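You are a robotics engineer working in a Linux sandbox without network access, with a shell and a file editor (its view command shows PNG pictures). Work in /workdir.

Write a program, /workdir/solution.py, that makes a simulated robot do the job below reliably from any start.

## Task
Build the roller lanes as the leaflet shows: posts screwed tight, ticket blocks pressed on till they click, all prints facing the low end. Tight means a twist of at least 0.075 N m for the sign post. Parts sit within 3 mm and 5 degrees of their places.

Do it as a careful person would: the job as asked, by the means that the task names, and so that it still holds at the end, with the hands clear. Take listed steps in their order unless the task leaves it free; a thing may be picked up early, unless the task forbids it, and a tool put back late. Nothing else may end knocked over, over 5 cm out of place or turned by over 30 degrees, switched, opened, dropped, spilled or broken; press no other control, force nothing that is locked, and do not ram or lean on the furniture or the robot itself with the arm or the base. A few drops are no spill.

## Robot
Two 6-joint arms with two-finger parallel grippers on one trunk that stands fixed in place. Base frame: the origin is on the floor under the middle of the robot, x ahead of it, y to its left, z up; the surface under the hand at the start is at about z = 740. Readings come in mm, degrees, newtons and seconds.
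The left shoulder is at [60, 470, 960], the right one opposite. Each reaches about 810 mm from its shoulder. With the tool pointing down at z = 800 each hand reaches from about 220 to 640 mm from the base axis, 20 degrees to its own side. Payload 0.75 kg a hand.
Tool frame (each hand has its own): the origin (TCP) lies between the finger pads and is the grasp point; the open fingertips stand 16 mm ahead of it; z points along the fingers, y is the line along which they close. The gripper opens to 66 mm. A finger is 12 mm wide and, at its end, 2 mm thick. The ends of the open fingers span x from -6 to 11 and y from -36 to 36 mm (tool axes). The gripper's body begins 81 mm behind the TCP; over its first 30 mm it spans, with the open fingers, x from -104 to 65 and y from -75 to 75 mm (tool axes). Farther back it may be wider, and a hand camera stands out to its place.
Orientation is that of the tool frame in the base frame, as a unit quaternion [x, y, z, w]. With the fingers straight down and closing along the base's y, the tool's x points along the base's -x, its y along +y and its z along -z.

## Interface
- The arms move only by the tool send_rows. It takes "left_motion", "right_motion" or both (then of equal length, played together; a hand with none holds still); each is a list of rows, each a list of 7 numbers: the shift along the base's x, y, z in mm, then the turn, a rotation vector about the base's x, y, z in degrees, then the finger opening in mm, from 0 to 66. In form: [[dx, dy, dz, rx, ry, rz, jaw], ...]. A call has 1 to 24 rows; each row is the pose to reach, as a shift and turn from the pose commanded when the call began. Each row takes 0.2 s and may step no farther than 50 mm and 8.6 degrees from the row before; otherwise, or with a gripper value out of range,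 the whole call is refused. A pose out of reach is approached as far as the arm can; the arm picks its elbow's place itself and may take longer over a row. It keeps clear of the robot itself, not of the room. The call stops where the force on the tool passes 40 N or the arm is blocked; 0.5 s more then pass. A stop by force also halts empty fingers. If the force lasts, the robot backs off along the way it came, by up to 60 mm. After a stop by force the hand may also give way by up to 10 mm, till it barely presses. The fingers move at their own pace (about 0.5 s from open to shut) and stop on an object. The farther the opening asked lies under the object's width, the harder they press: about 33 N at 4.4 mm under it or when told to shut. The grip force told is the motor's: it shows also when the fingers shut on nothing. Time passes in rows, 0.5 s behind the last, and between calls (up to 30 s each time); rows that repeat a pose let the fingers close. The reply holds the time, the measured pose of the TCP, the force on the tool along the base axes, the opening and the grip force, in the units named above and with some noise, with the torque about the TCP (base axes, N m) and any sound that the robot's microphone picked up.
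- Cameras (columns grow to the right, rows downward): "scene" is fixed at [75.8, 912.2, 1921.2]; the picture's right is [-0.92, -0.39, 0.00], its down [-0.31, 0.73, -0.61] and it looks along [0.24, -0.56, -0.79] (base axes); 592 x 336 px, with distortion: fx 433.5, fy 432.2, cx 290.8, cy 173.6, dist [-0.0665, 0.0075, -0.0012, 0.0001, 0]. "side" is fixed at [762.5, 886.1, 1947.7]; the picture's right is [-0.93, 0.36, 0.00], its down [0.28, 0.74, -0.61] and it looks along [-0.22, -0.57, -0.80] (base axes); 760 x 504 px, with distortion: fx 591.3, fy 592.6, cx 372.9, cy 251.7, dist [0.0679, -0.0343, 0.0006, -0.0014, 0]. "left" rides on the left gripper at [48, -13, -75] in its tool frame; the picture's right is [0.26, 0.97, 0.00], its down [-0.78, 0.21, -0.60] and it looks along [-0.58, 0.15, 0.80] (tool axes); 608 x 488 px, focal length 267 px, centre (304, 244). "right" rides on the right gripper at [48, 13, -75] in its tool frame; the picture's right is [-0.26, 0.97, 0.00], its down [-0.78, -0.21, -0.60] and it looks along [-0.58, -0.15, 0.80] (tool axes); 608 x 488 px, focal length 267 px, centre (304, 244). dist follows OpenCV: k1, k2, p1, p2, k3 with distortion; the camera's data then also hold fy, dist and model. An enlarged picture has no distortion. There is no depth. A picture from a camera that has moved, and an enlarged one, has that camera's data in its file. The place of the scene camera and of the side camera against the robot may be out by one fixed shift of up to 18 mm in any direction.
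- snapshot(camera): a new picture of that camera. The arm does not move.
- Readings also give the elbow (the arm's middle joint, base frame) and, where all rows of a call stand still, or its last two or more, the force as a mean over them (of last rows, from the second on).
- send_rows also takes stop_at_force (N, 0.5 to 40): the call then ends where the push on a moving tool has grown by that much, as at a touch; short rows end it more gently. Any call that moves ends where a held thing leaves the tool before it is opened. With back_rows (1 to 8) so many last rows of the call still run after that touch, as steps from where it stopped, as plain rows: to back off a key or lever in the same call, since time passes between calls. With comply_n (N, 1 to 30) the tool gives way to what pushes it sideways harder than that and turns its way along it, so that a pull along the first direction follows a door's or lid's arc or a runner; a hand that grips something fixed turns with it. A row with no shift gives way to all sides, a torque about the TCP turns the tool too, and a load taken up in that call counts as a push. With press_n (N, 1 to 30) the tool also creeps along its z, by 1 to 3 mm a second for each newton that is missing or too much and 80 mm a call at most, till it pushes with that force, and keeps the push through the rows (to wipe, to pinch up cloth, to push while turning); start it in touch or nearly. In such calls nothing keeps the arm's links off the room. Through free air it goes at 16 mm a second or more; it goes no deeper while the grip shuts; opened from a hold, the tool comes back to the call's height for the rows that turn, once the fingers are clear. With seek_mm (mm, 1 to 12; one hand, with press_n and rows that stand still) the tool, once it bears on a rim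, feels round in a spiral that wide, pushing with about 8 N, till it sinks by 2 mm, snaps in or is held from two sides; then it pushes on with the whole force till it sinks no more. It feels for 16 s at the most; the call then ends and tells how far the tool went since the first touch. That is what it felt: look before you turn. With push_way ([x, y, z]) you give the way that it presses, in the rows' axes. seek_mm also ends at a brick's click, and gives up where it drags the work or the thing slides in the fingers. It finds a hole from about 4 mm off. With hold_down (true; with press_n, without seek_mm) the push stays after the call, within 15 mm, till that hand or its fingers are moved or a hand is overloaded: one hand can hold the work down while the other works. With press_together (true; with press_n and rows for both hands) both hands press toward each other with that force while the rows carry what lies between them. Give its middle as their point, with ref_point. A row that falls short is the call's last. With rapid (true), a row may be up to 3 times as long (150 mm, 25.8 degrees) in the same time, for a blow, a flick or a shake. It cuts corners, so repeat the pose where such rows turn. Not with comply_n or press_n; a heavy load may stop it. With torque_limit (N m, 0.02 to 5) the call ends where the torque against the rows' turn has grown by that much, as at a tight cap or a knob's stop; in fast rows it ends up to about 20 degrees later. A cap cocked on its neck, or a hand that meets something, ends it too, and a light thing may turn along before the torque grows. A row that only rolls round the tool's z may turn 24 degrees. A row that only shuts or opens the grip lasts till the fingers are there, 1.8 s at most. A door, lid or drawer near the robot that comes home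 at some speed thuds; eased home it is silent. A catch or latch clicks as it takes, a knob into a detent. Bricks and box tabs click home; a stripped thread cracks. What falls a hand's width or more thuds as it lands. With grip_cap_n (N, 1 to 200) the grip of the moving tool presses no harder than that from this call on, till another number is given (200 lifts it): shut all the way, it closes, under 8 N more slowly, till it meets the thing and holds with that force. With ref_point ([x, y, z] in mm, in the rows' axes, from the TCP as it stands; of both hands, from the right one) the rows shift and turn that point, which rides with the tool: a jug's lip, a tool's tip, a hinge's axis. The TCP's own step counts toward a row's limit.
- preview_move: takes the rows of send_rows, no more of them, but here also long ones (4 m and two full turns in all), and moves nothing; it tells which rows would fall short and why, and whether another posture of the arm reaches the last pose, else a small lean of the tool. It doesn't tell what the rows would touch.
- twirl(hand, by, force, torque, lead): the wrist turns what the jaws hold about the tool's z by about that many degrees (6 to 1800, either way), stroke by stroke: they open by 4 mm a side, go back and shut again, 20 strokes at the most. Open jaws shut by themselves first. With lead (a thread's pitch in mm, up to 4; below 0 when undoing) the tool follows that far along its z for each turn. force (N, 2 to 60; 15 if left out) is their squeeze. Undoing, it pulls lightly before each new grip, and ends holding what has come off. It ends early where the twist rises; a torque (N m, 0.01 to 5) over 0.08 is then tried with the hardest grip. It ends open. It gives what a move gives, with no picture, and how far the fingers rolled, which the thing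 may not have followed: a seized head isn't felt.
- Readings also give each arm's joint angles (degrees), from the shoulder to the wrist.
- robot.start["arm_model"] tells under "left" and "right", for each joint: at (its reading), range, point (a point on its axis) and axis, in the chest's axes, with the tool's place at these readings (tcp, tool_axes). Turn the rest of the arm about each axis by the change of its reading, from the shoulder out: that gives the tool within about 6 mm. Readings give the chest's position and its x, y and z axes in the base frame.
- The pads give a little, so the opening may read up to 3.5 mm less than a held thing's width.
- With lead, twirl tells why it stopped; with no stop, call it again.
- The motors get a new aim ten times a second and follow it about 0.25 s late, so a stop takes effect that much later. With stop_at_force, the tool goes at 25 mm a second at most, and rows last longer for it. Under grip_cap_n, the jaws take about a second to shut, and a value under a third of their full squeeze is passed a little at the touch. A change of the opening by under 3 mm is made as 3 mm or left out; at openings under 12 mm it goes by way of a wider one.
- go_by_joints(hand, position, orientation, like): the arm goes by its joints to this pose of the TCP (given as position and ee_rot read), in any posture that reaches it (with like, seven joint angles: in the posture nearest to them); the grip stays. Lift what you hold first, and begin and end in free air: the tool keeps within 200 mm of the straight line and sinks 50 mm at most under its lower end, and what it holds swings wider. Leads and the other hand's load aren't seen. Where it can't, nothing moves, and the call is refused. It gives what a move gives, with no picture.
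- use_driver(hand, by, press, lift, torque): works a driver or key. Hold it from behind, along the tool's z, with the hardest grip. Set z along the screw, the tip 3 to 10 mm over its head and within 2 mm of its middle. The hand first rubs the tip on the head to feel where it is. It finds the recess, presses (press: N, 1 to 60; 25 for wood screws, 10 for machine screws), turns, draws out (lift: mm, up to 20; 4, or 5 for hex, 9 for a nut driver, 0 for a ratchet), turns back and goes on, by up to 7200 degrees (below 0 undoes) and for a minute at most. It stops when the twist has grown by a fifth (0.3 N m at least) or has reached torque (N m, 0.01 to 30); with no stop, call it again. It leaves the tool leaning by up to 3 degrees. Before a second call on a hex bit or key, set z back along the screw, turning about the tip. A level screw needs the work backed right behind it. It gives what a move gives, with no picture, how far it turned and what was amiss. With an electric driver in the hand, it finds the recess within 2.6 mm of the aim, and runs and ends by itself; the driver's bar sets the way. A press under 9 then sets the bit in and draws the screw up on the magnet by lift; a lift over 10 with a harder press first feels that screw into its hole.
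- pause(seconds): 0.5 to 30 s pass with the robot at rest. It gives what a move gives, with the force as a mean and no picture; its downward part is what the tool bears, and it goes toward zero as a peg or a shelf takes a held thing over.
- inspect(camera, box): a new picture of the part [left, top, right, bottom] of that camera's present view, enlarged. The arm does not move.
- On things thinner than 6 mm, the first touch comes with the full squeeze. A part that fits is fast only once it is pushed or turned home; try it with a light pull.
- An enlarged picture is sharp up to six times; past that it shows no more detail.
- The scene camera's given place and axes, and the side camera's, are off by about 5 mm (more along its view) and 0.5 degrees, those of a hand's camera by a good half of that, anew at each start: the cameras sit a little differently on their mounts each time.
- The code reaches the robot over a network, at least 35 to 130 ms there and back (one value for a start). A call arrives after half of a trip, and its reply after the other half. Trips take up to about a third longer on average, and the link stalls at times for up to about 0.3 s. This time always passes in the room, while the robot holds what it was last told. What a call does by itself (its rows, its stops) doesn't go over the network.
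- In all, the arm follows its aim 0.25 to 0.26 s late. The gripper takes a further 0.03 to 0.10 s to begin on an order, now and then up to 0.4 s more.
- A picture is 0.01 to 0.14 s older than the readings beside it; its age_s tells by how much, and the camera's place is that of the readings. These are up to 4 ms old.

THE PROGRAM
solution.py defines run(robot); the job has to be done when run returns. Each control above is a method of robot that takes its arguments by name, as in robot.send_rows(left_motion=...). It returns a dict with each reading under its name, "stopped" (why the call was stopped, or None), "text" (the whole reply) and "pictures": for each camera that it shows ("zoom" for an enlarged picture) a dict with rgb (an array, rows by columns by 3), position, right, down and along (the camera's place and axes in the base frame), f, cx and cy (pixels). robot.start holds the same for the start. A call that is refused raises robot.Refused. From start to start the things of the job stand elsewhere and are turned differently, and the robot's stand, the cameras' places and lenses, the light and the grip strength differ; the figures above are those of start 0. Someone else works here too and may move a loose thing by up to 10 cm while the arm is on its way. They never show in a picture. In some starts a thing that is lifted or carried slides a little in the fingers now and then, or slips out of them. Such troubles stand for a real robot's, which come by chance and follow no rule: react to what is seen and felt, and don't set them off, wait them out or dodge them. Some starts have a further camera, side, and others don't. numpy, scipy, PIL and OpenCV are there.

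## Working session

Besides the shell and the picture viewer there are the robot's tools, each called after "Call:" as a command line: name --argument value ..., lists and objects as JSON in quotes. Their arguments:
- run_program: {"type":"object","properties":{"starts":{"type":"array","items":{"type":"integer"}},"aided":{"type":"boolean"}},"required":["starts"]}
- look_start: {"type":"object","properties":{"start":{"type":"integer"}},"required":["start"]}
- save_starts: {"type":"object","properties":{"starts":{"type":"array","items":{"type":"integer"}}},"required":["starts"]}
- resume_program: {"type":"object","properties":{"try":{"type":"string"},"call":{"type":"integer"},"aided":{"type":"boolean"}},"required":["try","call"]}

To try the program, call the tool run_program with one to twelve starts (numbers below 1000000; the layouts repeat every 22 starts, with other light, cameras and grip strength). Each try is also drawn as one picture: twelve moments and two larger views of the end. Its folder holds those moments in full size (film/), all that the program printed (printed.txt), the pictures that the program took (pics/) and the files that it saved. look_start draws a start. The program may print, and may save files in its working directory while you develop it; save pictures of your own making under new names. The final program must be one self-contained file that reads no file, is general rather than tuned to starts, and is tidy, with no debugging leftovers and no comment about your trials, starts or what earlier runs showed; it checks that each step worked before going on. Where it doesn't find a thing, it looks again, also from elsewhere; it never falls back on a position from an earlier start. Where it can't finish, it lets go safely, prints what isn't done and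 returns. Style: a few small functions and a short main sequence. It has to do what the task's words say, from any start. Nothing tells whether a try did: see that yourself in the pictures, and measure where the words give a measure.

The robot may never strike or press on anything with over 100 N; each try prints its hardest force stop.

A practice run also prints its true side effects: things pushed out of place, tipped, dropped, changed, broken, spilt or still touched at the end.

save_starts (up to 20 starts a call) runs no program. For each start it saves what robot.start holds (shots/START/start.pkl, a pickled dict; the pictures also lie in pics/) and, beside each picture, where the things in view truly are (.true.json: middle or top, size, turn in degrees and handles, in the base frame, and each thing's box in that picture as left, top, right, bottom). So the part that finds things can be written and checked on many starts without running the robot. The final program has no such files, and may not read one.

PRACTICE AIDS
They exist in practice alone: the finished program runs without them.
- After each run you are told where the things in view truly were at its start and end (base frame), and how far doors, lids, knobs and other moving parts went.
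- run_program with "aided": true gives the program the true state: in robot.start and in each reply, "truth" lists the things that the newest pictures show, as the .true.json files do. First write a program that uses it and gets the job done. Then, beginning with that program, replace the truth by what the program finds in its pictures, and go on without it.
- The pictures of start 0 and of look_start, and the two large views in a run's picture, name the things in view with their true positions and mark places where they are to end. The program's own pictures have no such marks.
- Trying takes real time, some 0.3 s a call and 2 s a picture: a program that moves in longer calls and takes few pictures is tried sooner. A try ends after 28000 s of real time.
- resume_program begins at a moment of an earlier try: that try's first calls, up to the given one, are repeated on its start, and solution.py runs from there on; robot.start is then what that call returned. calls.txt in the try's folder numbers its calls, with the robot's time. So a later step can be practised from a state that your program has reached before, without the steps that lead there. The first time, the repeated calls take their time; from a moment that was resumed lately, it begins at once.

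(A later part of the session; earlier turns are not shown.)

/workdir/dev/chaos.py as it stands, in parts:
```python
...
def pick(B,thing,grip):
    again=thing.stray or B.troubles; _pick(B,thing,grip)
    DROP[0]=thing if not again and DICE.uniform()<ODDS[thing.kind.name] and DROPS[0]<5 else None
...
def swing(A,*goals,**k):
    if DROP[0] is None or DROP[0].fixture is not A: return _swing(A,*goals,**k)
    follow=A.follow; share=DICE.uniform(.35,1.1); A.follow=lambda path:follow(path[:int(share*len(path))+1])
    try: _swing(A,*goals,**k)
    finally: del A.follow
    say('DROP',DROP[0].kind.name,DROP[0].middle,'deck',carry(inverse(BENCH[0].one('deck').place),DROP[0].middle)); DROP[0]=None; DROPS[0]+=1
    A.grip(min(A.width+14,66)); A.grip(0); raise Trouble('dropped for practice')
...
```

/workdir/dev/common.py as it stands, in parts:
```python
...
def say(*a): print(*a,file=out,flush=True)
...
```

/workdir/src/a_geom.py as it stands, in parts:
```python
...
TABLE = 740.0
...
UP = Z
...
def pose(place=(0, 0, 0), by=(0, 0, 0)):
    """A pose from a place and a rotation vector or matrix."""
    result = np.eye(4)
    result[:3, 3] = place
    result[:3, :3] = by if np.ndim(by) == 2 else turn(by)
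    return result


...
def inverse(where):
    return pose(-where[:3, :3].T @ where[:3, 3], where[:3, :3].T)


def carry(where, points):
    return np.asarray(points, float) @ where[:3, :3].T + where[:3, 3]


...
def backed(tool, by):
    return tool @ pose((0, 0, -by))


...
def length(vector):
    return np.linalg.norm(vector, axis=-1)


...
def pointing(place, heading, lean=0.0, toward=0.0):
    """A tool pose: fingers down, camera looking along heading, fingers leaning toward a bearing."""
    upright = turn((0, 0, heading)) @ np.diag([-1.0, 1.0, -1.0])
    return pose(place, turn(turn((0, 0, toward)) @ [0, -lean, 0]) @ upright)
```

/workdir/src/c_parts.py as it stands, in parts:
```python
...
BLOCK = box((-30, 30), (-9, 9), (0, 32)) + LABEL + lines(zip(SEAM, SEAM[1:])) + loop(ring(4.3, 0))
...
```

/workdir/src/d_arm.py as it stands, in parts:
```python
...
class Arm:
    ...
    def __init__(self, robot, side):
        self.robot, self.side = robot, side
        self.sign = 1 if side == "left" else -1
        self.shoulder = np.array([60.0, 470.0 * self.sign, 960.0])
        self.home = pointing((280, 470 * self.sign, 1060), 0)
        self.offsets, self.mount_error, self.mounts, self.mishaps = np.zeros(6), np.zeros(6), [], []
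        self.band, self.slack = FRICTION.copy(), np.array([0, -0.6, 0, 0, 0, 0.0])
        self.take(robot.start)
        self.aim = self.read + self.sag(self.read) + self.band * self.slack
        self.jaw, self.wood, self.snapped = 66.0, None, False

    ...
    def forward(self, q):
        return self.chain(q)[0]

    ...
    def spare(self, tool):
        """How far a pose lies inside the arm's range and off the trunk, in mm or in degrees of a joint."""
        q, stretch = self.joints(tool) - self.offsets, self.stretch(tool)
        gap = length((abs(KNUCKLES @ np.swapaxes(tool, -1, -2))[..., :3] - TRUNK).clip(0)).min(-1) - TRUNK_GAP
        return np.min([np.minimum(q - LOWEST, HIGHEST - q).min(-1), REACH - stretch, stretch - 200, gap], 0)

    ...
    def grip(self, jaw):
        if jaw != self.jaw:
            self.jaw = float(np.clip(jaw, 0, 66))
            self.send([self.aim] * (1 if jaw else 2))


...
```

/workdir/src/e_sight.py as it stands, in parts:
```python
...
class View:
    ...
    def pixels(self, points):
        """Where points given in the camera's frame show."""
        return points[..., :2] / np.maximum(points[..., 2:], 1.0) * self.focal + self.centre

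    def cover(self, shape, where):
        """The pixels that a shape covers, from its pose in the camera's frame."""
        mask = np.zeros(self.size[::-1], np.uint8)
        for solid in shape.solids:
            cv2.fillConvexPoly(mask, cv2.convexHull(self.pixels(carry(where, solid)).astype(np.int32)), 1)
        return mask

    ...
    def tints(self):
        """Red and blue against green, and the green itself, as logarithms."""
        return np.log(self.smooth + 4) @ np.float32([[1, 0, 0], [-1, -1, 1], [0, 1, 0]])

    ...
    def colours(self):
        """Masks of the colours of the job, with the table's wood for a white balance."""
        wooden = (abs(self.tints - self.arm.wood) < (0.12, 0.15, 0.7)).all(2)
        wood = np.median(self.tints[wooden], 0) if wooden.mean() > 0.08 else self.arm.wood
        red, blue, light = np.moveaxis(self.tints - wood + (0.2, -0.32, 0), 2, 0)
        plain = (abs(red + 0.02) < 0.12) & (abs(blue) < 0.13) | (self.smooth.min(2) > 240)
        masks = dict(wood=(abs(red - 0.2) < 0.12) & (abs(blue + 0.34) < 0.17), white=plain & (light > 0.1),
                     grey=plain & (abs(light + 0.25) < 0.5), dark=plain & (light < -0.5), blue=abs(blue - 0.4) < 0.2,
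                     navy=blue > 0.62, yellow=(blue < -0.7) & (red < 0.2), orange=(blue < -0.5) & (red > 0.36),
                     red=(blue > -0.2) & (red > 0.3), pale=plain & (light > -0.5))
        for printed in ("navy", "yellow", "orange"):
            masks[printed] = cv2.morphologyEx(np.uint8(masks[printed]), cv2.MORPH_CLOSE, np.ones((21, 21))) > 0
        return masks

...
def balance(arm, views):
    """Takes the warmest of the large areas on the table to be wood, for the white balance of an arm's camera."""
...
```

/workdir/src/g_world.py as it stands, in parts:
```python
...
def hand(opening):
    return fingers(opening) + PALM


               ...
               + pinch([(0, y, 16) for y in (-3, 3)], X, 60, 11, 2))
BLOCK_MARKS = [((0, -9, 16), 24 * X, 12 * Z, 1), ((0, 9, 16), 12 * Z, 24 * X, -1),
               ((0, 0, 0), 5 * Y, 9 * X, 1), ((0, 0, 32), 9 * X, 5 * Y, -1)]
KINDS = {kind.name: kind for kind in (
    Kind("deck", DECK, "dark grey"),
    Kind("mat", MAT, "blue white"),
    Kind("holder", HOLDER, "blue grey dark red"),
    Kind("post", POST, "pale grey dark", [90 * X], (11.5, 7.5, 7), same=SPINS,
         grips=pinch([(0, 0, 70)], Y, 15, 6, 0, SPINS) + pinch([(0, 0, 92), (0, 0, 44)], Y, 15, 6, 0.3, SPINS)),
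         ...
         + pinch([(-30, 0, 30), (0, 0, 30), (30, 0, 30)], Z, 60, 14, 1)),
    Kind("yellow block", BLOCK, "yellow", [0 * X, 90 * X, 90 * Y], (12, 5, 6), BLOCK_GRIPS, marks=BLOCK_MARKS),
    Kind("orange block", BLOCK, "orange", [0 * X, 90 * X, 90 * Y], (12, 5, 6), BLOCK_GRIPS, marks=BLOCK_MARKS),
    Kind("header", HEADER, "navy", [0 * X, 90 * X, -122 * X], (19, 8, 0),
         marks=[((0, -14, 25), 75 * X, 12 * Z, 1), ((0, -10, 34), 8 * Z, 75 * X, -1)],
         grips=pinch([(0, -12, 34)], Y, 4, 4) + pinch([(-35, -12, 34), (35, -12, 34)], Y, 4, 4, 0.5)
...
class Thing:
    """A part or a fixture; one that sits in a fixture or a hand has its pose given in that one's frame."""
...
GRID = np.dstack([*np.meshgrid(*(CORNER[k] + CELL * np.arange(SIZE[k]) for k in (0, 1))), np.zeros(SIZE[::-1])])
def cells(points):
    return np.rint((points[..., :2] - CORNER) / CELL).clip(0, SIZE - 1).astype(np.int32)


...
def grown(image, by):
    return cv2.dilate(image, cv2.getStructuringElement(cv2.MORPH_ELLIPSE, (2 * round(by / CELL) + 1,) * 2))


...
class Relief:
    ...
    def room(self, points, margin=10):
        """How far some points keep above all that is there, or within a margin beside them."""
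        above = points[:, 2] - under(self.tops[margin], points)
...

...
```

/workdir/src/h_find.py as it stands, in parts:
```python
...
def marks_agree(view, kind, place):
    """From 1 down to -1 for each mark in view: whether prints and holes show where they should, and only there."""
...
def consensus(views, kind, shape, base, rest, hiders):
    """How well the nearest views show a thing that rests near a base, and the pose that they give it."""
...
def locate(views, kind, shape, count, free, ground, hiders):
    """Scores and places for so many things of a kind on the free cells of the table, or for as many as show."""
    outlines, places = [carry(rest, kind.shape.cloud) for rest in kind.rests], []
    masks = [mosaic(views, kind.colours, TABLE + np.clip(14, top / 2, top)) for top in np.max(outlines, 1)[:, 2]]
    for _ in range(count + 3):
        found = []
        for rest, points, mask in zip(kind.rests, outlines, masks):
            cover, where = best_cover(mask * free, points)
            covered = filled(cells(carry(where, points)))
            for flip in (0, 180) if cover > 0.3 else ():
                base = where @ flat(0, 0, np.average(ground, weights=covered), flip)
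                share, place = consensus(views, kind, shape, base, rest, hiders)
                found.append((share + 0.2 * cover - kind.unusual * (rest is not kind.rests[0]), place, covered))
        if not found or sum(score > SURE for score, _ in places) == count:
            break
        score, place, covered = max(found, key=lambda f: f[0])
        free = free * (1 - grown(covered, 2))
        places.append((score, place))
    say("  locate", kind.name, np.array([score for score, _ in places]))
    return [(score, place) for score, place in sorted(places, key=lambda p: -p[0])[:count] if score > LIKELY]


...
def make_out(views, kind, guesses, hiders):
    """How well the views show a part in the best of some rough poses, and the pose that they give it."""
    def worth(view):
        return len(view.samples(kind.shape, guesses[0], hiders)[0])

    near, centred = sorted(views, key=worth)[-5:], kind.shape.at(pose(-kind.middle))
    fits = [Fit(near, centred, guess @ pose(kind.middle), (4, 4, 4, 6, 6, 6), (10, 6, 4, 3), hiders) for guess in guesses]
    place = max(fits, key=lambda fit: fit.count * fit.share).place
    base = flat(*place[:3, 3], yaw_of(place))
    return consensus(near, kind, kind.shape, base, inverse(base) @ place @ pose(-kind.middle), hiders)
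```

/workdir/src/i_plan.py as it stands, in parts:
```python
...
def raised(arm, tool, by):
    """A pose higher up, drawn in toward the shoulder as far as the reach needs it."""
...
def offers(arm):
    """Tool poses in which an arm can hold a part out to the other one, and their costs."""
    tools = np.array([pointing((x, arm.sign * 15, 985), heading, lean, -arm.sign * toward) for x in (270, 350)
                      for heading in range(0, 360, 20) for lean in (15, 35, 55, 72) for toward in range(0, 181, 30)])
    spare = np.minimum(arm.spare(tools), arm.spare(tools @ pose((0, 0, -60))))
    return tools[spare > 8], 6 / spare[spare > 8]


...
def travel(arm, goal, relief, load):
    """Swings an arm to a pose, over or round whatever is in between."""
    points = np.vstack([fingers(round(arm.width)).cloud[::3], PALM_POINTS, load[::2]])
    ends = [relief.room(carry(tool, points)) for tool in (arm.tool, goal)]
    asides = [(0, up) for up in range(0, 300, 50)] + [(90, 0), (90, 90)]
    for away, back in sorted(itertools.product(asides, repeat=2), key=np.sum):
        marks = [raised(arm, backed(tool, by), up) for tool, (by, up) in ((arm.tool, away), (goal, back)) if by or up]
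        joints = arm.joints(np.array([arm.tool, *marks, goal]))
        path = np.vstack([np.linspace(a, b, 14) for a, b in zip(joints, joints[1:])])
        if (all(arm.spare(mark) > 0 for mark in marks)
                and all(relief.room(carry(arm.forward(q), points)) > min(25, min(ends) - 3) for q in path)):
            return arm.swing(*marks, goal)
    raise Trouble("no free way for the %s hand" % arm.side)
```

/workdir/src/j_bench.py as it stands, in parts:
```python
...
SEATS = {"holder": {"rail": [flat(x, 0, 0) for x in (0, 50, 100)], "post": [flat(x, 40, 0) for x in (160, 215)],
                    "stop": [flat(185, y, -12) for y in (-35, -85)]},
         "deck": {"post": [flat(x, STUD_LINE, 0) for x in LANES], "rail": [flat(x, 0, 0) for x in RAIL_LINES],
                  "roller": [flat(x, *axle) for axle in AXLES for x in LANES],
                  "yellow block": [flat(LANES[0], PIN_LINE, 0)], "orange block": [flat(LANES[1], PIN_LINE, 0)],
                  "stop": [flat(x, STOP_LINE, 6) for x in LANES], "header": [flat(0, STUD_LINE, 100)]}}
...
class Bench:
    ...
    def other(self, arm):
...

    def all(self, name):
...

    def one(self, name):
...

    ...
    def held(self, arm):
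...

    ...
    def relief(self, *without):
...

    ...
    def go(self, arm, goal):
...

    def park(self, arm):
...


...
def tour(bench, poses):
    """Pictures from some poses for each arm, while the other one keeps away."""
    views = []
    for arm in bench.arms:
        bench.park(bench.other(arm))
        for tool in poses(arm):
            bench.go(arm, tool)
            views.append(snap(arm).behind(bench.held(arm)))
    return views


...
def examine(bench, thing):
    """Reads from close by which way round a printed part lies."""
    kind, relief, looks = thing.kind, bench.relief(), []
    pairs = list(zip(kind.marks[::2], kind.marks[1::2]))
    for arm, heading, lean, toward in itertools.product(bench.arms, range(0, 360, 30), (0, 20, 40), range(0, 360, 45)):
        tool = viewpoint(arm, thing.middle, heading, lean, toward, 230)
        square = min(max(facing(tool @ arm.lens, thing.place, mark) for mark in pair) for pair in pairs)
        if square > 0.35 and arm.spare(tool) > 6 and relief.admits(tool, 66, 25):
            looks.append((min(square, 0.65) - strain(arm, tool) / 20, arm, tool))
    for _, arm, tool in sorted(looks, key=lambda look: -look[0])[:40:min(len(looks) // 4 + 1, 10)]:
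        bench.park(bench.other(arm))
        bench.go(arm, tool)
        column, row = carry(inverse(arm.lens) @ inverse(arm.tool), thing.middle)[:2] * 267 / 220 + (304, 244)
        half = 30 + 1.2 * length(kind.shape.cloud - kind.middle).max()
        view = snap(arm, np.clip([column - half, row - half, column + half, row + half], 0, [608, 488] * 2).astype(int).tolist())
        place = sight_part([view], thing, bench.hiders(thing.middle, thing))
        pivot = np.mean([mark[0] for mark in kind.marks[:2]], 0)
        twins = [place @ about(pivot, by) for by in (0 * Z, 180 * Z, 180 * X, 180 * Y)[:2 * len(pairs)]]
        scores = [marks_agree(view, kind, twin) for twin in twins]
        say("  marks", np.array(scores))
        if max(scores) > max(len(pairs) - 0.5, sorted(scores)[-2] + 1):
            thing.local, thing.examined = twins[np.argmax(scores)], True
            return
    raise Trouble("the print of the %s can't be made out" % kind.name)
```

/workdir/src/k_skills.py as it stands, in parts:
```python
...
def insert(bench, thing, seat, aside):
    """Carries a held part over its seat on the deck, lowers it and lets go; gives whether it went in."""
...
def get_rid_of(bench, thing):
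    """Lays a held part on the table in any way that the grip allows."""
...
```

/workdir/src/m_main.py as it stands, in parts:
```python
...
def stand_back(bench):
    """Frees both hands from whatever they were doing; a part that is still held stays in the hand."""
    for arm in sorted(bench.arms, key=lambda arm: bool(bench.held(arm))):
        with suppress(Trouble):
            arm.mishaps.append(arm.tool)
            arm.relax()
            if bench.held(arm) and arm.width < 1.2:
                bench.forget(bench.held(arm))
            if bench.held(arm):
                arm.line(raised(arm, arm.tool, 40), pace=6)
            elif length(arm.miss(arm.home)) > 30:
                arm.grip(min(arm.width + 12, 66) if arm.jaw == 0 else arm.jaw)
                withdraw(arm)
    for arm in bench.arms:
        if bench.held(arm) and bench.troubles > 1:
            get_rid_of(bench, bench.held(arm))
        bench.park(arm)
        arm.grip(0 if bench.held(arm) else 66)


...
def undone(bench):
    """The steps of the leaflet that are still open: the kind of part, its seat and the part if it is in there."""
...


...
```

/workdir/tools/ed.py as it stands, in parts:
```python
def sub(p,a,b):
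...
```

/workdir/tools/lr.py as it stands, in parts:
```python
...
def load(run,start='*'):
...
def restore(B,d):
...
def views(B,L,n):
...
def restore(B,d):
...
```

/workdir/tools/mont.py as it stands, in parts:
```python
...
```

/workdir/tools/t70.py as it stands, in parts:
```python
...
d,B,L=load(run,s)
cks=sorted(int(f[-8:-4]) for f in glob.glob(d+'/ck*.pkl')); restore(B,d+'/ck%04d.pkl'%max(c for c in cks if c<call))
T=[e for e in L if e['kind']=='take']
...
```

View /workdir/tmp/m.jpg

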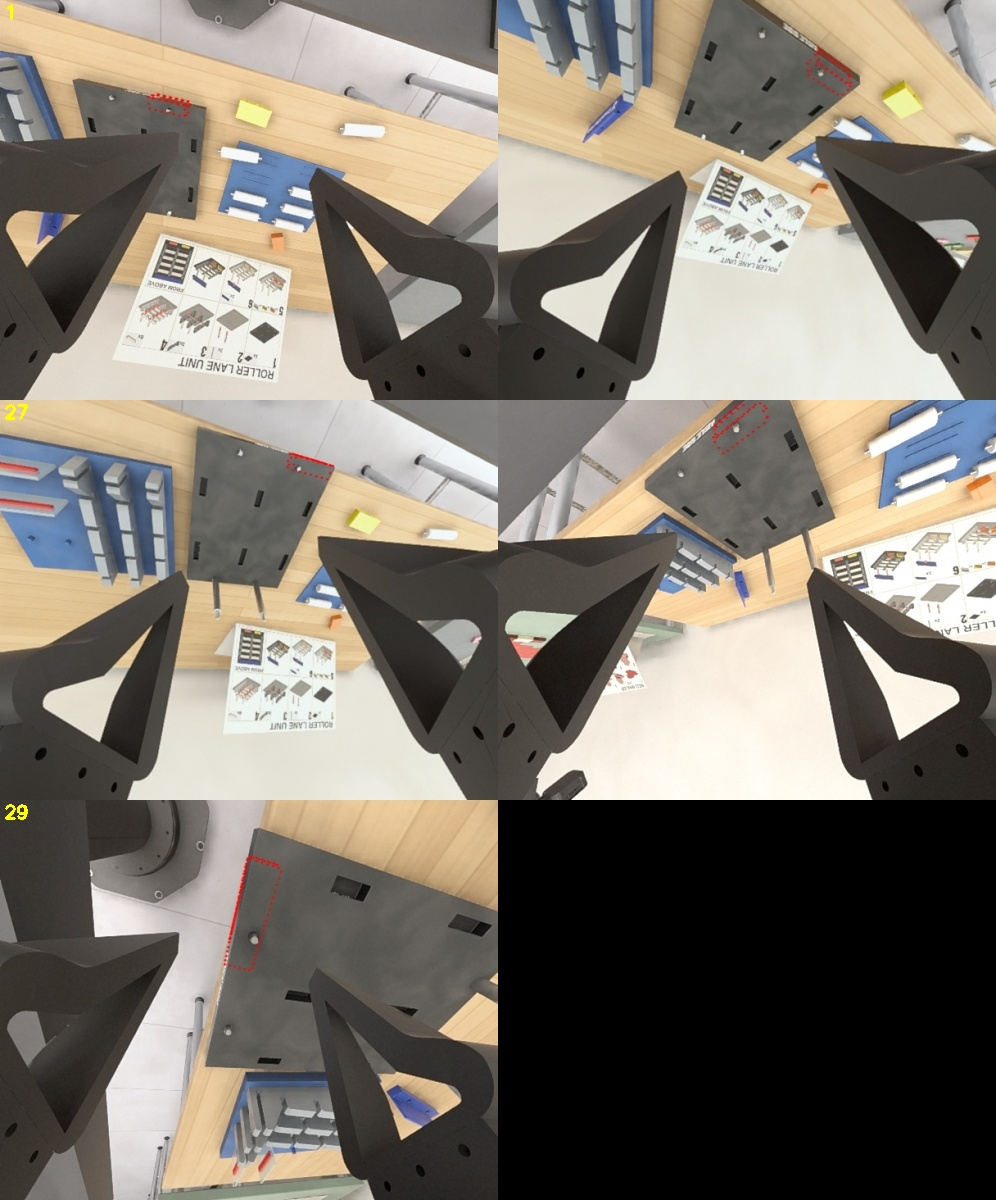

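```bash
cd /workdir/tools && cat off.py | head -40; cat > t71.py <<'E'
"""tints of the blocks / header over runs: run start..."""
from lr import *
import off
off.say=lambda *a:None
R=[]
for d in sorted(glob.glob('/workdir/runs/03[0-9]_start*')):
    run,s=int(d.split('/')[-1][:3]),d.split('start')[-1]
    cks=sorted(glob.glob(d+'/ck*.pkl'))
    if not cks or int(cks[0][-8:-4])>120: continue
    _,B,L=load(run,s); restore(B,cks[0]); V=views(B,L,1)[2:14]
    if (run,s)==(36,'52'): B.things.append(Thing(KINDS['yellow block'],pickle.load(open(cks[8],'rb'))['things'][[t[0] for t in pickle.load(open(cks[8],'rb'))['things']].index('yellow block')][2]['local']))
    for a in B.arms: balance(a,V)
    out=[]
    for name in('yellow block','orange block'):
      for a in B.arms:
        P=[];W=[]
        for v in V:
            if v.arm is not a or not B.all(name): continue
            wooden=(abs(v.tints-a.wood)<(.12,.15,.7)).all(2); wood=np.median(v.tints[wooden],0) if wooden.mean()>.08 else a.wood
            T=v.tints-wood+(.2,-.32,0)
            m=cv2.erode(v.cover(BLOCK,inverse(v.camera)@B.one(name).place),np.ones((5,5)))*v.clear>0
            P.append(T[m])
        P=np.vstack(P) if P else []
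        if len(P)>200: out.append('%s%s r %5.2f %5.2f b %5.2f %5.2f'%(name[0],a.side[0],*np.percentile(P[:,0],[30,70]),*np.percentile(P[:,1],[30,70]))); R.append((name,P[::5]))
    print(run,s,'wood %.2f %.2f %.0f |'%(*B.arms[0].wood[:2],np.exp(B.arms[0].wood[2])),' | '.join(out))
E
python3 t71.py
```

```text
"""offline helpers: load src, fake arms"""
import sys,pickle,glob,json,time
sys.path.insert(0,'/workdir/tools')
for f in sorted(glob.glob('/workdir/src/*.py')): exec(compile(open(f).read(),f,'exec'),globals())
from util import loadpic, grid
from mont import mont
say=show=state=checkpoint=peek=lambda *a:None
np.set_printoptions(precision=2, suppress=True, linewidth=200)
class FakeRobot:
    def __init__(s,start): s.start=pickle.load(open(f'/workdir/shots/{start}/start.pkl','rb'))
def arms_for(start):
    r=FakeRobot(start); return {s:Arm(r,s) for s in ('left','right')}
def view_of(A,e):
    if e['pic']['rgb'].ndim<3: e['pic']['rgb']=cv2.imdecode(e['pic']['rgb'],1)
    a=A[e['side']]; a.read=e['read']; a.width=e['width']; return View(a,e['pic'])
def draw(view,things,scale=2,im=None,col=(0,0,255),hiders=(),gamma=1.0):
    if im is None: im=cv2.resize((255*(view.rgb[:,:,::-1]/255.)**gamma).astype(np.uint8),None,fx=scale,fy=scale,interpolation=cv2.INTER_CUBIC)
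    for shape,where in things:
        P,D=view.samples(shape,where,hiders,4/scale*1.5)
        for u in view.pixels(carry(inverse(view.camera)@where,P)): cv2.circle(im,(int((u[0]+.5)*scale*16-8),int((u[1]+.5)*scale*16-8)),10,col,-1,cv2.LINE_AA,4)
    return im
def ray(view,uv):
    c=view.camera; return c[:3,3],unit(c[:3,:3]@np.r_[(np.array(uv,float)-view.centre)/view.focal,1])
def meet(rays):
    M=[np.eye(3)-np.outer(d,d) for o,d in rays]; p=np.linalg.solve(sum(M),sum(m@o for m,(o,d) in zip(M,rays)))
    return p,[round(float(length(m@(p-o))),2) for m,(o,d) in zip(M,rays)]
def on_plane(r,where,axis,value):
    i=inverse(where); o=carry(i,r[0]); d=i[:3,:3]@r[1]; return o+d*(value-o[axis])/d[axis]
def load_run(run):
    run=glob.glob(f'/workdir/runs/{run:03d}_*')[0] if isinstance(run,int) else run
    start=int(run.split('start')[-1]); A=arms_for(start); c=pickle.load(open(f'/workdir/tmp/cal_{start}.pkl','rb'))
    for s,a in A.items(): a.offsets,a.mount_error,a.mounts=c[s]
    L=pickle.load(open(run+'/log.pkl','rb')); V={}
    for e in L:
        if e['kind']=='pic': v=view_of(A,e); v.entry=e; V.setdefault(e['tag'],[]).append(v)
    return A,V,c['deck'],L
def rectify(view,where,axis,value,us,vs,k=6,gamma=.7,step=10):
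    ax=[i for i in range(3) if i!=axis]; U,W=np.meshgrid(np.arange(us[0],us[1],1/k),np.arange(vs[1],vs[0],-1/k)); P=np.full(U.shape+(3,),float(value)); P[...,ax[0]]=U; P[...,ax[1]]=W
    im=cv2.remap((255*(view.rgb[:,:,::-1]/255.)**gamma).astype(np.uint8),view.pixels(carry(inverse(view.camera)@where,P)).astype(np.float32),None,cv2.INTER_CUBIC)
    for u in range(-400,400,step):
31 0 wood 0.17 -0.33 179 | yl r  0.03  0.05 b -1.14 -1.08 | yr r  0.09  0.19 b -1.92 -1.07 | ol r  0.54  0.58 b -0.73 -0.68
31 11 wood 0.14 -0.27 160 | yl r  0.07  0.09 b -1.41 -1.34 | ol r  0.63  0.66 b -0.90 -0.84
31 12 wood 0.15 -0.29 149 | yl r  0.09  0.13 b -1.43 -1.23 | yr r  0.08  0.13 b -1.31 -1.09 | ol r  0.64  0.72 b -0.96 -0.85
31 15 wood 0.18 -0.36 175 | yl r  0.03  0.05 b -1.36 -1.27 | yr r  0.00  0.15 b -1.65 -0.81 | ol r  0.59  0.62 b -0.87 -0.82 | or r  0.36  0.44 b -0.69 -0.64
31 17 wood 0.21 -0.32 153 | yl r  0.05  0.06 b -1.26 -0.87 | ol r  0.66  0.68 b -0.94 -0.90 | or r  0.59  0.66 b -0.84 -0.78
31 19 wood 0.20 -0.41 175 | yl r  0.03  0.03 b -1.24 -1.19 | yr r  0.02  0.05 b -1.18 -1.08 | ol r  0.56  0.61 b -0.82 -0.77 | or r  0.51  0.63 b -0.77 -0.67
31 2 wood 0.20 -0.36 171 | yl r  0.01  0.03 b -0.97 -0.90 | yr r  0.02  0.04 b -0.90 -0.86 | ol r  0.55  0.59 b -0.77 -0.72
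31 3 wood 0.24 -0.39 145 | yl r  0.05  0.08 b -1.64 -1.51 | ol r  0.67  0.70 b -0.97 -0.89
31 5 wood 0.18 -0.34 191 | yl r  0.03  0.04 b -1.16 -1.10 | yr r -0.02  0.02 b -0.95 -0.87 | ol r  0.49  0.54 b -0.78 -0.73
31 7 wood 0.17 -0.30 144 | yl r  0.08  0.09 b -1.95 -1.80 | ol r  0.71  0.73 b -1.11 -1.03 | or r  0.65  0.77 b -0.95 -0.88
31 9 wood 0.25 -0.37 196 | yl r -0.03  0.03 b -0.96 -0.80 | yr r  0.02  0.04 b -0.82 -0.58 | ol r  0.36  0.43 b -0.63 -0.59
32 12 wood 0.15 -0.29 149 | yl r  0.09  0.13 b -1.42 -1.22 | yr r  0.08  0.13 b -1.28 -1.09 | ol r  0.64  0.72 b -0.96 -0.85
32 18 wood 0.18 -0.28 162 | yl r  0.07  0.09 b -1.61 -1.48 | ol r  0.66  0.69 b -1.00 -0.92
32 19 wood 0.20 -0.41 175 | yl r  0.03  0.03 b -1.25 -1.19 | yr r  0.02  0.05 b -1.18 -1.08 | ol r  0.56  0.61 b -0.82 -0.77 | or r  0.51  0.62 b -0.75 -0.67
32 2 wood 0.20 -0.36 171 | yl r  0.01  0.03 b -0.98 -0.90 | yr r  0.02  0.04 b -0.89 -0.86 | ol r  0.55  0.59 b -0.77 -0.71
32 3 wood 0.24 -0.39 145 | yl r  0.05  0.08 b -1.62 -1.50 | ol r  0.67  0.70 b -0.98 -0.89
32 33 wood 0.19 -0.29 147 | yl r  0.07  0.09 b -1.67 -1.56 | ol r  0.68  0.70 b -1.01 -0.94
32 5 wood 0.18 -0.34 191 | yl r  0.02  0.04 b -1.16 -1.09 | yr r -0.02  0.02 b -0.97 -0.89 | ol r  0.49  0.54 b -0.78 -0.73
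32 9 wood 0.25 -0.37 195 | yl r -0.03  0.04 b -1.00 -0.81 | yr r  0.02  0.04 b -0.81 -0.61 | ol r  0.36  0.44 b -0.63 -0.59
33 22 wood 0.13 -0.29 175 | yl r  0.07  0.08 b -1.39 -1.27 | yr r  0.16  0.19 b -1.88 -1.22 | ol r  0.57  0.64 b -0.84 -0.80
33 23 wood 0.19 -0.33 147 | yl r  0.07  0.09 b -1.73 -1.59 | yr r  0.05  0.08 b -1.65 -1.53 | ol r  0.67  0.70 b -1.01 -0.94 | or r  0.52  0.72 b -0.94 -0.84
33 28 wood 0.18 -0.30 170 | yl r  0.04  0.06 b -1.08 -1.01 | ol r  0.56  0.64 b -0.80 -0.72
33 30 wood 0.18 -0.29 156 | yl r  0.06  0.07 b -1.31 -1.15 | yr r  0.07  0.07 b -1.18 -1.14 | ol r  0.66  0.69 b -0.97 -0.91
33 32 wood 0.19 -0.35 159 | yl r  0.05  0.08 b -1.39 -1.31 | yr r  0.03  0.10 b -1.42 -0.88 | ol r  0.47  0.55 b -0.70 -0.42
33 36 wood 0.19 -0.36 169 | yl r  0.03  0.06 b -1.31 -1.25 | ol r  0.60  0.64 b -0.84 -0.80 | or r  0.49  0.77 b -0.99 -0.69
33 38 wood 0.18 -0.36 181 | yl r  0.02  0.04 b -1.04 -0.97 | yr r  0.05  0.13 b -0.91 -0.73 | ol r  0.44  0.48 b -0.65 -0.54 | or r  0.37  0.52 b -0.60 -0.48
36 44 wood 0.18 -0.31 163 | yl r  0.06  0.07 b -1.37 -1.30 | ol r  0.63  0.65 b -0.84 -0.79
36 45 wood 0.18 -0.37 172 | yl r  0.03  0.06 b -1.04 -0.95 | yr r  0.02  0.05 b -1.04 -0.94 | ol r  0.52  0.55 b -0.69 -0.63 | or r  0.39  0.62 b -0.83 -0.62
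36 46 wood 0.19 -0.36 154 | yl r  0.07  0.08 b -1.55 -1.35 | yr r  0.05  0.06 b -1.43 -1.34 | ol r  0.68  0.72 b -1.10 -1.01
36 49 wood 0.14 -0.33 152 | yl r  0.07  0.09 b -1.82 -1.71 | yr r  0.03  0.07 b -1.56 -1.43 | ol r  0.69  0.71 b -1.03 -0.97
36 50 wood 0.15 -0.24 165 | yl r  0.07  0.08 b -1.43 -1.32 | ol r  0.65  0.67 b -0.92 -0.84
36 52 wood 0.21 -0.36 202 | yl r  0.00  0.01 b -0.77 -0.43 | yr r -0.00  0.03 b -0.60 -0.54 | ol r  0.35  0.44 b -0.57 -0.47
36 54 wood 0.18 -0.31 174 | yl r  0.02  0.05 b -1.09 -0.97 | yr r -0.00  0.11 b -1.35 -0.94 | ol r  0.38  0.52 b -0.59 -0.39
36 56 wood 0.23 -0.38 169 | yl r  0.03  0.14 b -1.37 -1.00 | yr r  0.01  0.15 b -1.30 -0.95 | ol r  0.53  0.67 b -0.86 -0.69
```

```bash
cd /workdir/tools && cat > t72.py <<'E'
from lr import *
import off
off.say=lambda *a:None
D={}
for d in sorted(glob.glob('/workdir/runs/03[1-9]_start*'))[::-1]:
    run,s=int(d.split('/')[-1][:3]),d.split('start')[-1]
    cks=sorted(glob.glob(d+'/ck*.pkl'))
    if not cks or int(cks[0][-8:-4])>120 or s in D: continue
    _,B,L=load(run,s); restore(B,cks[0]); V=views(B,L,1)[2:14]
    if (run,s)==(36,'52'): c=pickle.load(open(cks[8],'rb'))['things']; B.things.append(Thing(KINDS['yellow block'],c[[t[0] for t in c].index('yellow block')][2]['local']))
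    for a in B.arms: balance(a,V)
    P={'y':[],'o':[],'n':[]}
    free=B.table*(grown(B.ground,30)==TABLE)
    for v in V:
        a=v.arm; wooden=(abs(v.tints-a.wood)<(.12,.15,.7)).all(2); wood=np.median(v.tints[wooden],0) if wooden.mean()>.08 else a.wood
        T=np.dstack([v.tints-wood+(.2,-.32,0),v.smooth]); into=inverse(v.camera)
        ends=GRID[::50,::50].reshape(-1,3)+TABLE*UP; ends=ends[carry(into,ends)[:,2]>50]
        rest=v.clear*cv2.warpPerspective(np.float32(free),cv2.findHomography(np.float32(cells(ends)),v.pixels(carry(into,ends)))[0],tuple(v.size))>.5
        for name in('yellow block','orange block'):
            if B.all(name):
                c=v.cover(BLOCK,into@B.one(name).place); P[name[0]].append(T[cv2.erode(c,np.ones((5,5)))*v.clear>0]); rest&=cv2.dilate(c,np.ones((25,25)))==0
        P['n'].append(T[rest][::20])
    D[s]={k:np.float32(np.vstack(x)) for k,x in P.items()}
pickle.dump(D,open('../tmp/tints.pkl','wb'))
E
python3 t72.py; cat > t73.py <<'E'
import pickle,numpy as np
D=pickle.load(open('../tmp/tints.pkl','rb'))
M={'y':{'old':lambda r,b,T:(b<-.7)&(r<.2),'a':lambda r,b,T:(b<-.35)&(b+2*r<-.3)&(r<.25),'b':lambda r,b,T:(b<-.3)&(b+3*r<-.22)},
   'o':{'old':lambda r,b,T:(b<-.5)&(r>.36),'a':lambda r,b,T:(b<-.38)&(r>.29)&(r-.5*b>.54),'b':lambda r,b,T:(b<-.3)&(r>.3)&(r-.3*b>.45),'c':lambda r,b,T:(b<-.33)&(r>.36-.12*(T[:,3]>245))&(r-.5*b>.6-.12*(T[:,3]>245))}}
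for s,P in D.items():
    print('%3s'%s,' | '.join(' '.join('%s %.2f/%4.1f'%(n,f(P[k][:,0],P[k][:,1],P[k]).mean(),1000*f(P['n'][:,0],P['n'][:,1],P['n']).mean()) for n,f in M[k].items()) for k in M), np.median(P['o'][:,3:],0).round(), np.median(P['y'][:,3:],0).round())
E
python3 t73.py
```

```text
 56 old 0.82/ 0.0 a 0.86/ 0.0 b 0.88/ 0.0 | old 1.00/ 0.0 a 1.00/ 0.3 b 1.00/ 0.2 c 1.00/ 0.0 [245. 136.  63.] [192. 166.  59.]
 54 old 1.00/ 0.0 a 1.00/ 0.0 b 1.00/ 0.0 | old 0.59/ 0.0 a 0.74/ 0.1 b 0.99/ 0.1 c 0.99/ 0.0 [247. 151.  89.] [248. 246.  87.]
 52 old 0.38/ 0.0 a 1.00/ 0.0 b 1.00/ 0.0 | old 0.42/ 0.0 a 0.89/ 0.3 b 0.89/ 0.2 c 0.99/ 0.0 [252. 175. 105.] [249. 253. 136.]
 50 old 1.00/ 0.0 a 1.00/ 0.0 b 1.00/ 0.0 | old 1.00/ 0.0 a 1.00/ 0.0 b 1.00/ 0.0 c 1.00/ 0.0 [242. 130.  56.] [241. 236.  62.]
 49 old 1.00/ 0.0 a 1.00/ 0.0 b 1.00/ 0.0 | old 1.00/ 0.0 a 1.00/ 0.1 b 1.00/ 0.1 c 1.00/ 0.0 [228. 121.  42.] [227. 226.  38.]
 46 old 1.00/ 0.0 a 1.00/ 0.0 b 1.00/ 0.0 | old 1.00/ 0.0 a 1.00/ 0.3 b 1.00/ 0.3 c 1.00/ 0.0 [242. 121.  40.] [240. 228.  51.]
 45 old 0.99/ 0.0 a 1.00/ 0.0 b 1.00/ 0.0 | old 0.95/ 0.0 a 0.98/ 0.0 b 0.98/ 0.0 c 0.98/ 0.0 [233. 140.  69.] [234. 232.  83.]
 44 old 0.99/ 0.0 a 0.99/ 0.0 b 0.99/ 0.0 | old 1.00/ 0.0 a 1.00/ 0.0 b 1.00/ 0.0 c 1.00/ 0.0 [233. 124.  54.] [239. 229.  59.]
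 38 old 0.98/ 0.0 a 0.99/ 0.0 b 0.99/ 0.0 | old 0.74/ 0.0 a 1.00/ 0.1 b 1.00/ 0.1 c 1.00/ 0.0 [253. 166.  92.] [254. 254.  90.]
 36 old 1.00/ 0.0 a 1.00/ 0.0 b 1.00/ 0.0 | old 1.00/ 0.0 a 1.00/ 0.1 b 1.00/ 0.1 c 1.00/ 0.0 [250. 136.  57.] [250. 243.  63.]
 32 old 1.00/ 0.0 a 1.00/ 0.0 b 1.00/ 0.0 | old 0.59/ 0.0 a 0.99/ 0.2 b 1.00/ 0.2 c 1.00/ 0.0 [238. 150.  75.] [236. 228.  57.]
 30 old 1.00/ 0.0 a 1.00/ 0.0 b 1.00/ 0.0 | old 1.00/ 0.0 a 1.00/ 0.1 b 1.00/ 0.1 c 1.00/ 0.0 [227. 117.  46.] [238. 231.  70.]
 28 old 1.00/ 0.0 a 1.00/ 0.0 b 1.00/ 0.0 | old 1.00/ 0.0 a 1.00/ 0.1 b 1.00/ 0.1 c 1.00/ 0.0 [240. 139.  66.] [243. 239.  84.]
 23 old 0.99/ 0.0 a 0.99/ 0.0 b 0.99/ 0.0 | old 0.97/ 0.0 a 0.98/ 0.0 b 0.98/ 0.0 c 0.98/ 0.0 [211. 108.  41.] [237. 224.  43.]
 22 old 0.98/ 0.0 a 0.99/ 0.0 b 0.98/ 0.0 | old 1.00/ 0.0 a 1.00/ 0.0 b 1.00/ 0.0 c 1.00/ 0.0 [253. 143.  65.] [252. 251.  65.]
  9 old 0.78/ 0.0 a 1.00/ 0.0 b 1.00/ 0.0 | old 0.69/ 0.0 a 1.00/ 0.2 b 1.00/ 0.2 c 1.00/ 0.0 [254. 169.  88.] [254. 254. 105.]
  5 old 0.99/ 0.0 a 1.00/ 0.0 b 1.00/ 0.0 | old 1.00/ 0.0 a 1.00/ 0.2 b 1.00/ 0.2 c 1.00/ 0.0 [253. 155.  71.] [253. 253.  81.]
 33 old 1.00/ 0.0 a 1.00/ 0.0 b 1.00/ 0.0 | old 1.00/ 0.0 a 1.00/ 0.1 b 1.00/ 0.1 c 1.00/ 0.0 [229. 115.  43.] [228. 215.  41.]
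  3 old 0.99/ 0.0 a 1.00/ 0.0 b 1.00/ 0.0 | old 1.00/ 0.1 a 1.00/ 1.0 b 1.00/ 0.9 c 1.00/ 0.2 [236. 115.  40.] [235. 215.  39.]
  2 old 0.96/ 0.0 a 1.00/ 0.0 b 1.00/ 0.0 | old 1.00/ 0.0 a 1.00/ 0.2 b 1.00/ 0.2 c 1.00/ 0.0 [244. 136.  62.] [244. 238.  95.]
 19 old 1.00/ 0.0 a 1.00/ 0.0 b 1.00/ 0.0 | old 1.00/ 0.0 a 1.00/ 0.0 b 1.00/ 0.0 c 1.00/ 0.0 [253. 139.  59.] [243. 233.  68.]
 18 old 1.00/ 0.0 a 1.00/ 0.0 b 1.00/ 0.0 | old 1.00/ 0.0 a 1.00/ 0.0 b 1.00/ 0.1 c 1.00/ 0.0 [243. 127.  51.] [239. 229.  49.]
 12 old 0.82/ 0.0 a 0.86/ 0.0 b 0.89/ 0.0 | old 1.00/ 0.0 a 1.00/ 0.0 b 1.00/ 0.0 c 1.00/ 0.0 [215. 118.  49.] [190. 176.  55.]
  7 old 1.00/ 0.0 a 1.00/ 0.0 b 1.00/ 0.0 | old 0.99/ 0.0 a 1.00/ 0.0 b 1.00/ 0.0 c 0.99/ 0.0 [219. 110.  37.] [212. 204.  29.]
 17 old 1.00/ 0.0 a 1.00/ 0.0 b 1.00/ 0.0 | old 1.00/ 0.0 a 1.00/ 0.0 b 1.00/ 0.0 c 1.00/ 0.0 [239. 121.  47.] [233. 223.  68.]
 15 old 0.99/ 0.0 a 0.99/ 0.0 b 0.99/ 0.0 | old 0.90/ 0.0 a 1.00/ 0.1 b 1.00/ 0.1 c 1.00/ 0.0 [252. 141.  57.] [252. 251.  64.]
 11 old 1.00/ 0.0 a 1.00/ 0.0 b 1.00/ 0.0 | old 1.00/ 0.0 a 1.00/ 0.0 b 1.00/ 0.0 c 1.00/ 0.0 [226. 125.  54.] [223. 221.  58.]
  0 old 0.98/ 0.0 a 1.00/ 0.0 b 1.00/ 0.0 | old 1.00/ 0.0 a 1.00/ 0.1 b 1.00/ 0.1 c 1.00/ 0.0 [236. 138.  68.] [235. 236.  77.]
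```

```bash
cd /workdir/tools && python3 ss.py 036:56 480 12 13 14
```

```text
(no output)
```

View /workdir/tmp/m.jpg

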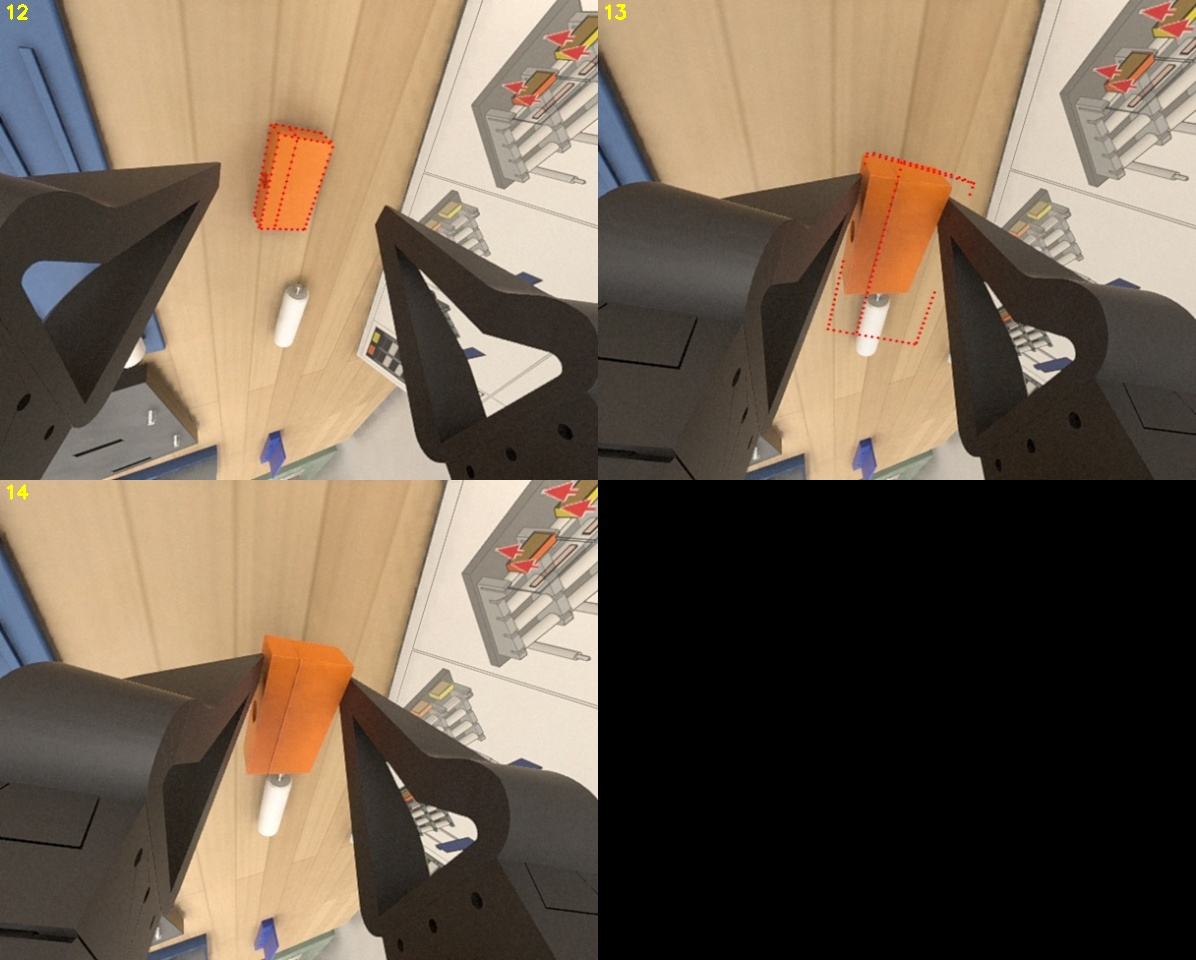

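```bash
cd /workdir/tools && cat ed.py && cat ../dev/chaos.py && cat > /tmp/e95.py <<'E'
import sys; sys.path.insert(0,'/workdir/tools')
from ed import *
# travel: clearance grows away from the ends
sub('i_plan','''    ends = [relief.room(carry(tool, points)) for tool in (arm.tool, goal)]
    asides = [(0, up) for up in range(0, 300, 50)] + [(90, 0), (90, 90)]
    for away, back in sorted(itertools.product(asides, repeat=2), key=np.sum):
        marks = [raised(arm, backed(tool, by), up) for tool, (by, up) in ((arm.tool, away), (goal, back)) if by or up]
        joints = arm.joints(np.array([arm.tool, *marks, goal]))
        path = np.vstack([np.linspace(a, b, 14) for a, b in zip(joints, joints[1:])])
        if (all(arm.spare(mark) > 0 for mark in marks)
                and all(relief.room(carry(arm.forward(q), points)) > min(25, min(ends) - 3) for q in path)):
            return arm.swing(*marks, goal)
''','''    ends = np.array([arm.tool, goal])
    rooms = np.array([relief.room(carry(tool, points)) for tool in ends])

    def clear(tool, climb):
        return relief.room(carry(tool, points)) > min(28, *(rooms - 4 + climb * length((ends - tool)[:, :3, 3])))

    asides = [(0, up) for up in range(0, 300, 50)] + [(90, 0), (90, 90)]
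    for climb, (away, back) in itertools.product((0.5, 0.2, 0), sorted(itertools.product(asides, repeat=2), key=np.sum)):
        marks = [raised(arm, backed(tool, by), up) for tool, (by, up) in zip(ends, (away, back)) if by or up]
        joints = arm.joints(np.array([arm.tool, *marks, goal]))
        path = np.vstack([np.linspace(a, b, 8 + int(abs(b - a).max() / 3)) for a, b in zip(joints, joints[1:])])
        if all(arm.spare(mark) > 0 for mark in marks) and all(clear(arm.forward(q), climb) for q in path):
            if climb < 0.5: say("  low way", climb)
            return arm.swing(*marks, goal)
''')
sub('i_plan','for x in (270, 350)','for x in (330, 400)')
sub('d_arm','pointing((280, 470','pointing((330, 470')
# colours
sub('e_sight','''        masks = dict(''','''        warm = red + 0.1 * (self.smooth[..., 0] > 245)
        masks = dict(''')
sub('e_sight','''navy=blue > 0.62, yellow=(blue < -0.7) & (red < 0.2), orange=(blue < -0.5) & (red > 0.36),
''','''navy=blue > 0.62, yellow=(blue < -0.3) & (blue + 3 * red < -0.22),
                     orange=(blue < -0.33) & (warm > 0.36) & (warm - blue / 2 > 0.6),
''')
sub('h_find','''    return consensus(near, kind, kind.shape, base, inverse(base) @ place @ pose(-kind.middle), hiders)
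''','''    share, place = consensus(near, kind, kind.shape, base, inverse(base) @ place @ pose(-kind.middle), hiders)
    inside = carry(place, (kind.painted.cloud + kind.pivot) / 2)
    tint = np.median([view.pick(view.colours[kind.colours[0]], view.pixels(carry(inverse(view.camera), inside))).mean()
                      for view in near])
    say("    tint", "%.2f %.2f" % (share, tint))
    return share - max(0.3 - tint, 0), place
''')
# header print
sub('g_world','((0, -10, 34), 8 * Z, 75 * X, -1)','((0, -10, 28), 9 * Z, 75 * X, -1)')
sub('j_bench','''    pairs = list(zip(kind.marks[::2], kind.marks[1::2]))
''','''    pairs, scores = list(zip(kind.marks[::2], kind.marks[1::2])), 0
''')
sub('j_bench','''        bench.park(bench.other(arm))
        bench.go(arm, tool)
        column''','''        bench.park(bench.other(arm))
        arm.grip(66)
        bench.go(arm, tool)
        column''')
sub('j_bench','''        scores = [marks_agree(view, kind, twin) for twin in twins]
''','''        scores += np.array([marks_agree(view, kind, twin) for twin in twins])
''')
# held parts
sub('g_world','''BLOCK_MARKS =''','''BLOCK_RESTS = [0 * X, 90 * X, 90 * Y, 180 * X, -90 * X, -90 * Y]
BLOCK_MARKS =''')
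sub('g_world','"yellow", [0 * X, 90 * X, 90 * Y],','"yellow", BLOCK_RESTS,')
sub('g_world','"orange", [0 * X, 90 * X, 90 * Y],','"orange", BLOCK_RESTS,')
sub('h_find','for rest in kind.rests], []','for rest in kind.rests[:3]], []')
sub('m_main','''    """Frees both hands from whatever they were doing; a part that is still held stays in the hand."""''','''    """Frees both hands from whatever they were doing; only a part from the holder that is needed next stays held."""''')
sub('m_main','''        if bench.held(arm) and bench.troubles > 1:
            get_rid_of(bench, bench.held(arm))
''','''        thing = bench.held(arm)
        if thing and not (bench.troubles < 2 and thing.kind.name in SEATS["holder"] and thing.kind is undone(bench)[0][0]):
            get_rid_of(bench, thing)
''')
E
python3 /tmp/e95.py
```

```text
def sub(p,a,b):
    p='/workdir/'+p; s=open(p).read(); assert s.count(a)>=1,(p,a); open(p,'w').write(s.replace(a,b,1))
def cut(p,a,b,new=''):
    p='/workdir/'+p; s=open(p).read(); i=s.index(a); j=s.index(b,i) if b else len(s); open(p,'w').write(s[:i]+new+s[j:])
LIMIT[0]=14
DICE=np.random.default_rng(int(START)+1000); DROP=[None]; DROPS=[0]; ODDS={'post':.25,'rail':.2,'roller':.15,'stop':.3,'yellow block':.25,'orange block':.25,'header':.4}
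_pick=pick
def pick(B,thing,grip):
    again=thing.stray or B.troubles; _pick(B,thing,grip)
    DROP[0]=thing if not again and DICE.uniform()<ODDS[thing.kind.name] and DROPS[0]<5 else None
_swing=Arm.swing
def swing(A,*goals,**k):
    if DROP[0] is None or DROP[0].fixture is not A: return _swing(A,*goals,**k)
    follow=A.follow; share=DICE.uniform(.35,1.1); A.follow=lambda path:follow(path[:int(share*len(path))+1])
    try: _swing(A,*goals,**k)
    finally: del A.follow
    say('DROP',DROP[0].kind.name,DROP[0].middle,'deck',carry(inverse(BENCH[0].one('deck').place),DROP[0].middle)); DROP[0]=None; DROPS[0]+=1
    A.grip(min(A.width+14,66)); A.grip(0); raise Trouble('dropped for practice')
Arm.swing=swingTraceback (most recent call last):
  File "/tmp/e95.py", line 4, in <module>
    sub('i_plan','''    ends = [relief.room(carry(tool, points)) for tool in (arm.tool, goal)]
    ~~~^^^^^^^^^^^^^^^^^^^^^^^^^^^^^^^^^^^^^^^^^^^^^^^^^^^^^^^^^^^^^^^^^^^^^^^^^^^^^^^^^^^^^^^
        asides = [(0, up) for up in range(0, 300, 50)] + [(90, 0), (90, 90)]
        ^^^^^^^^^^^^^^^^^^^^^^^^^^^^^^^^^^^^^^^^^^^^^^^^^^^^^^^^^^^^^^^^^^^^
    ...<20 lines>...
                return arm.swing(*marks, goal)
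                ^^^^^^^^^^^^^^^^^^^^^^^^^^^^^^
    ''')
    ^^^^
  File "/workdir/tools/ed.py", line 2, in sub
    p='/workdir/'+p; s=open(p).read(); assert s.count(a)>=1,(p,a); open(p,'w').write(s.replace(a,b,1))
                       ~~~~^^^
FileNotFoundError: [Errno 2] No such file or directory: '/workdir/i_plan'
```

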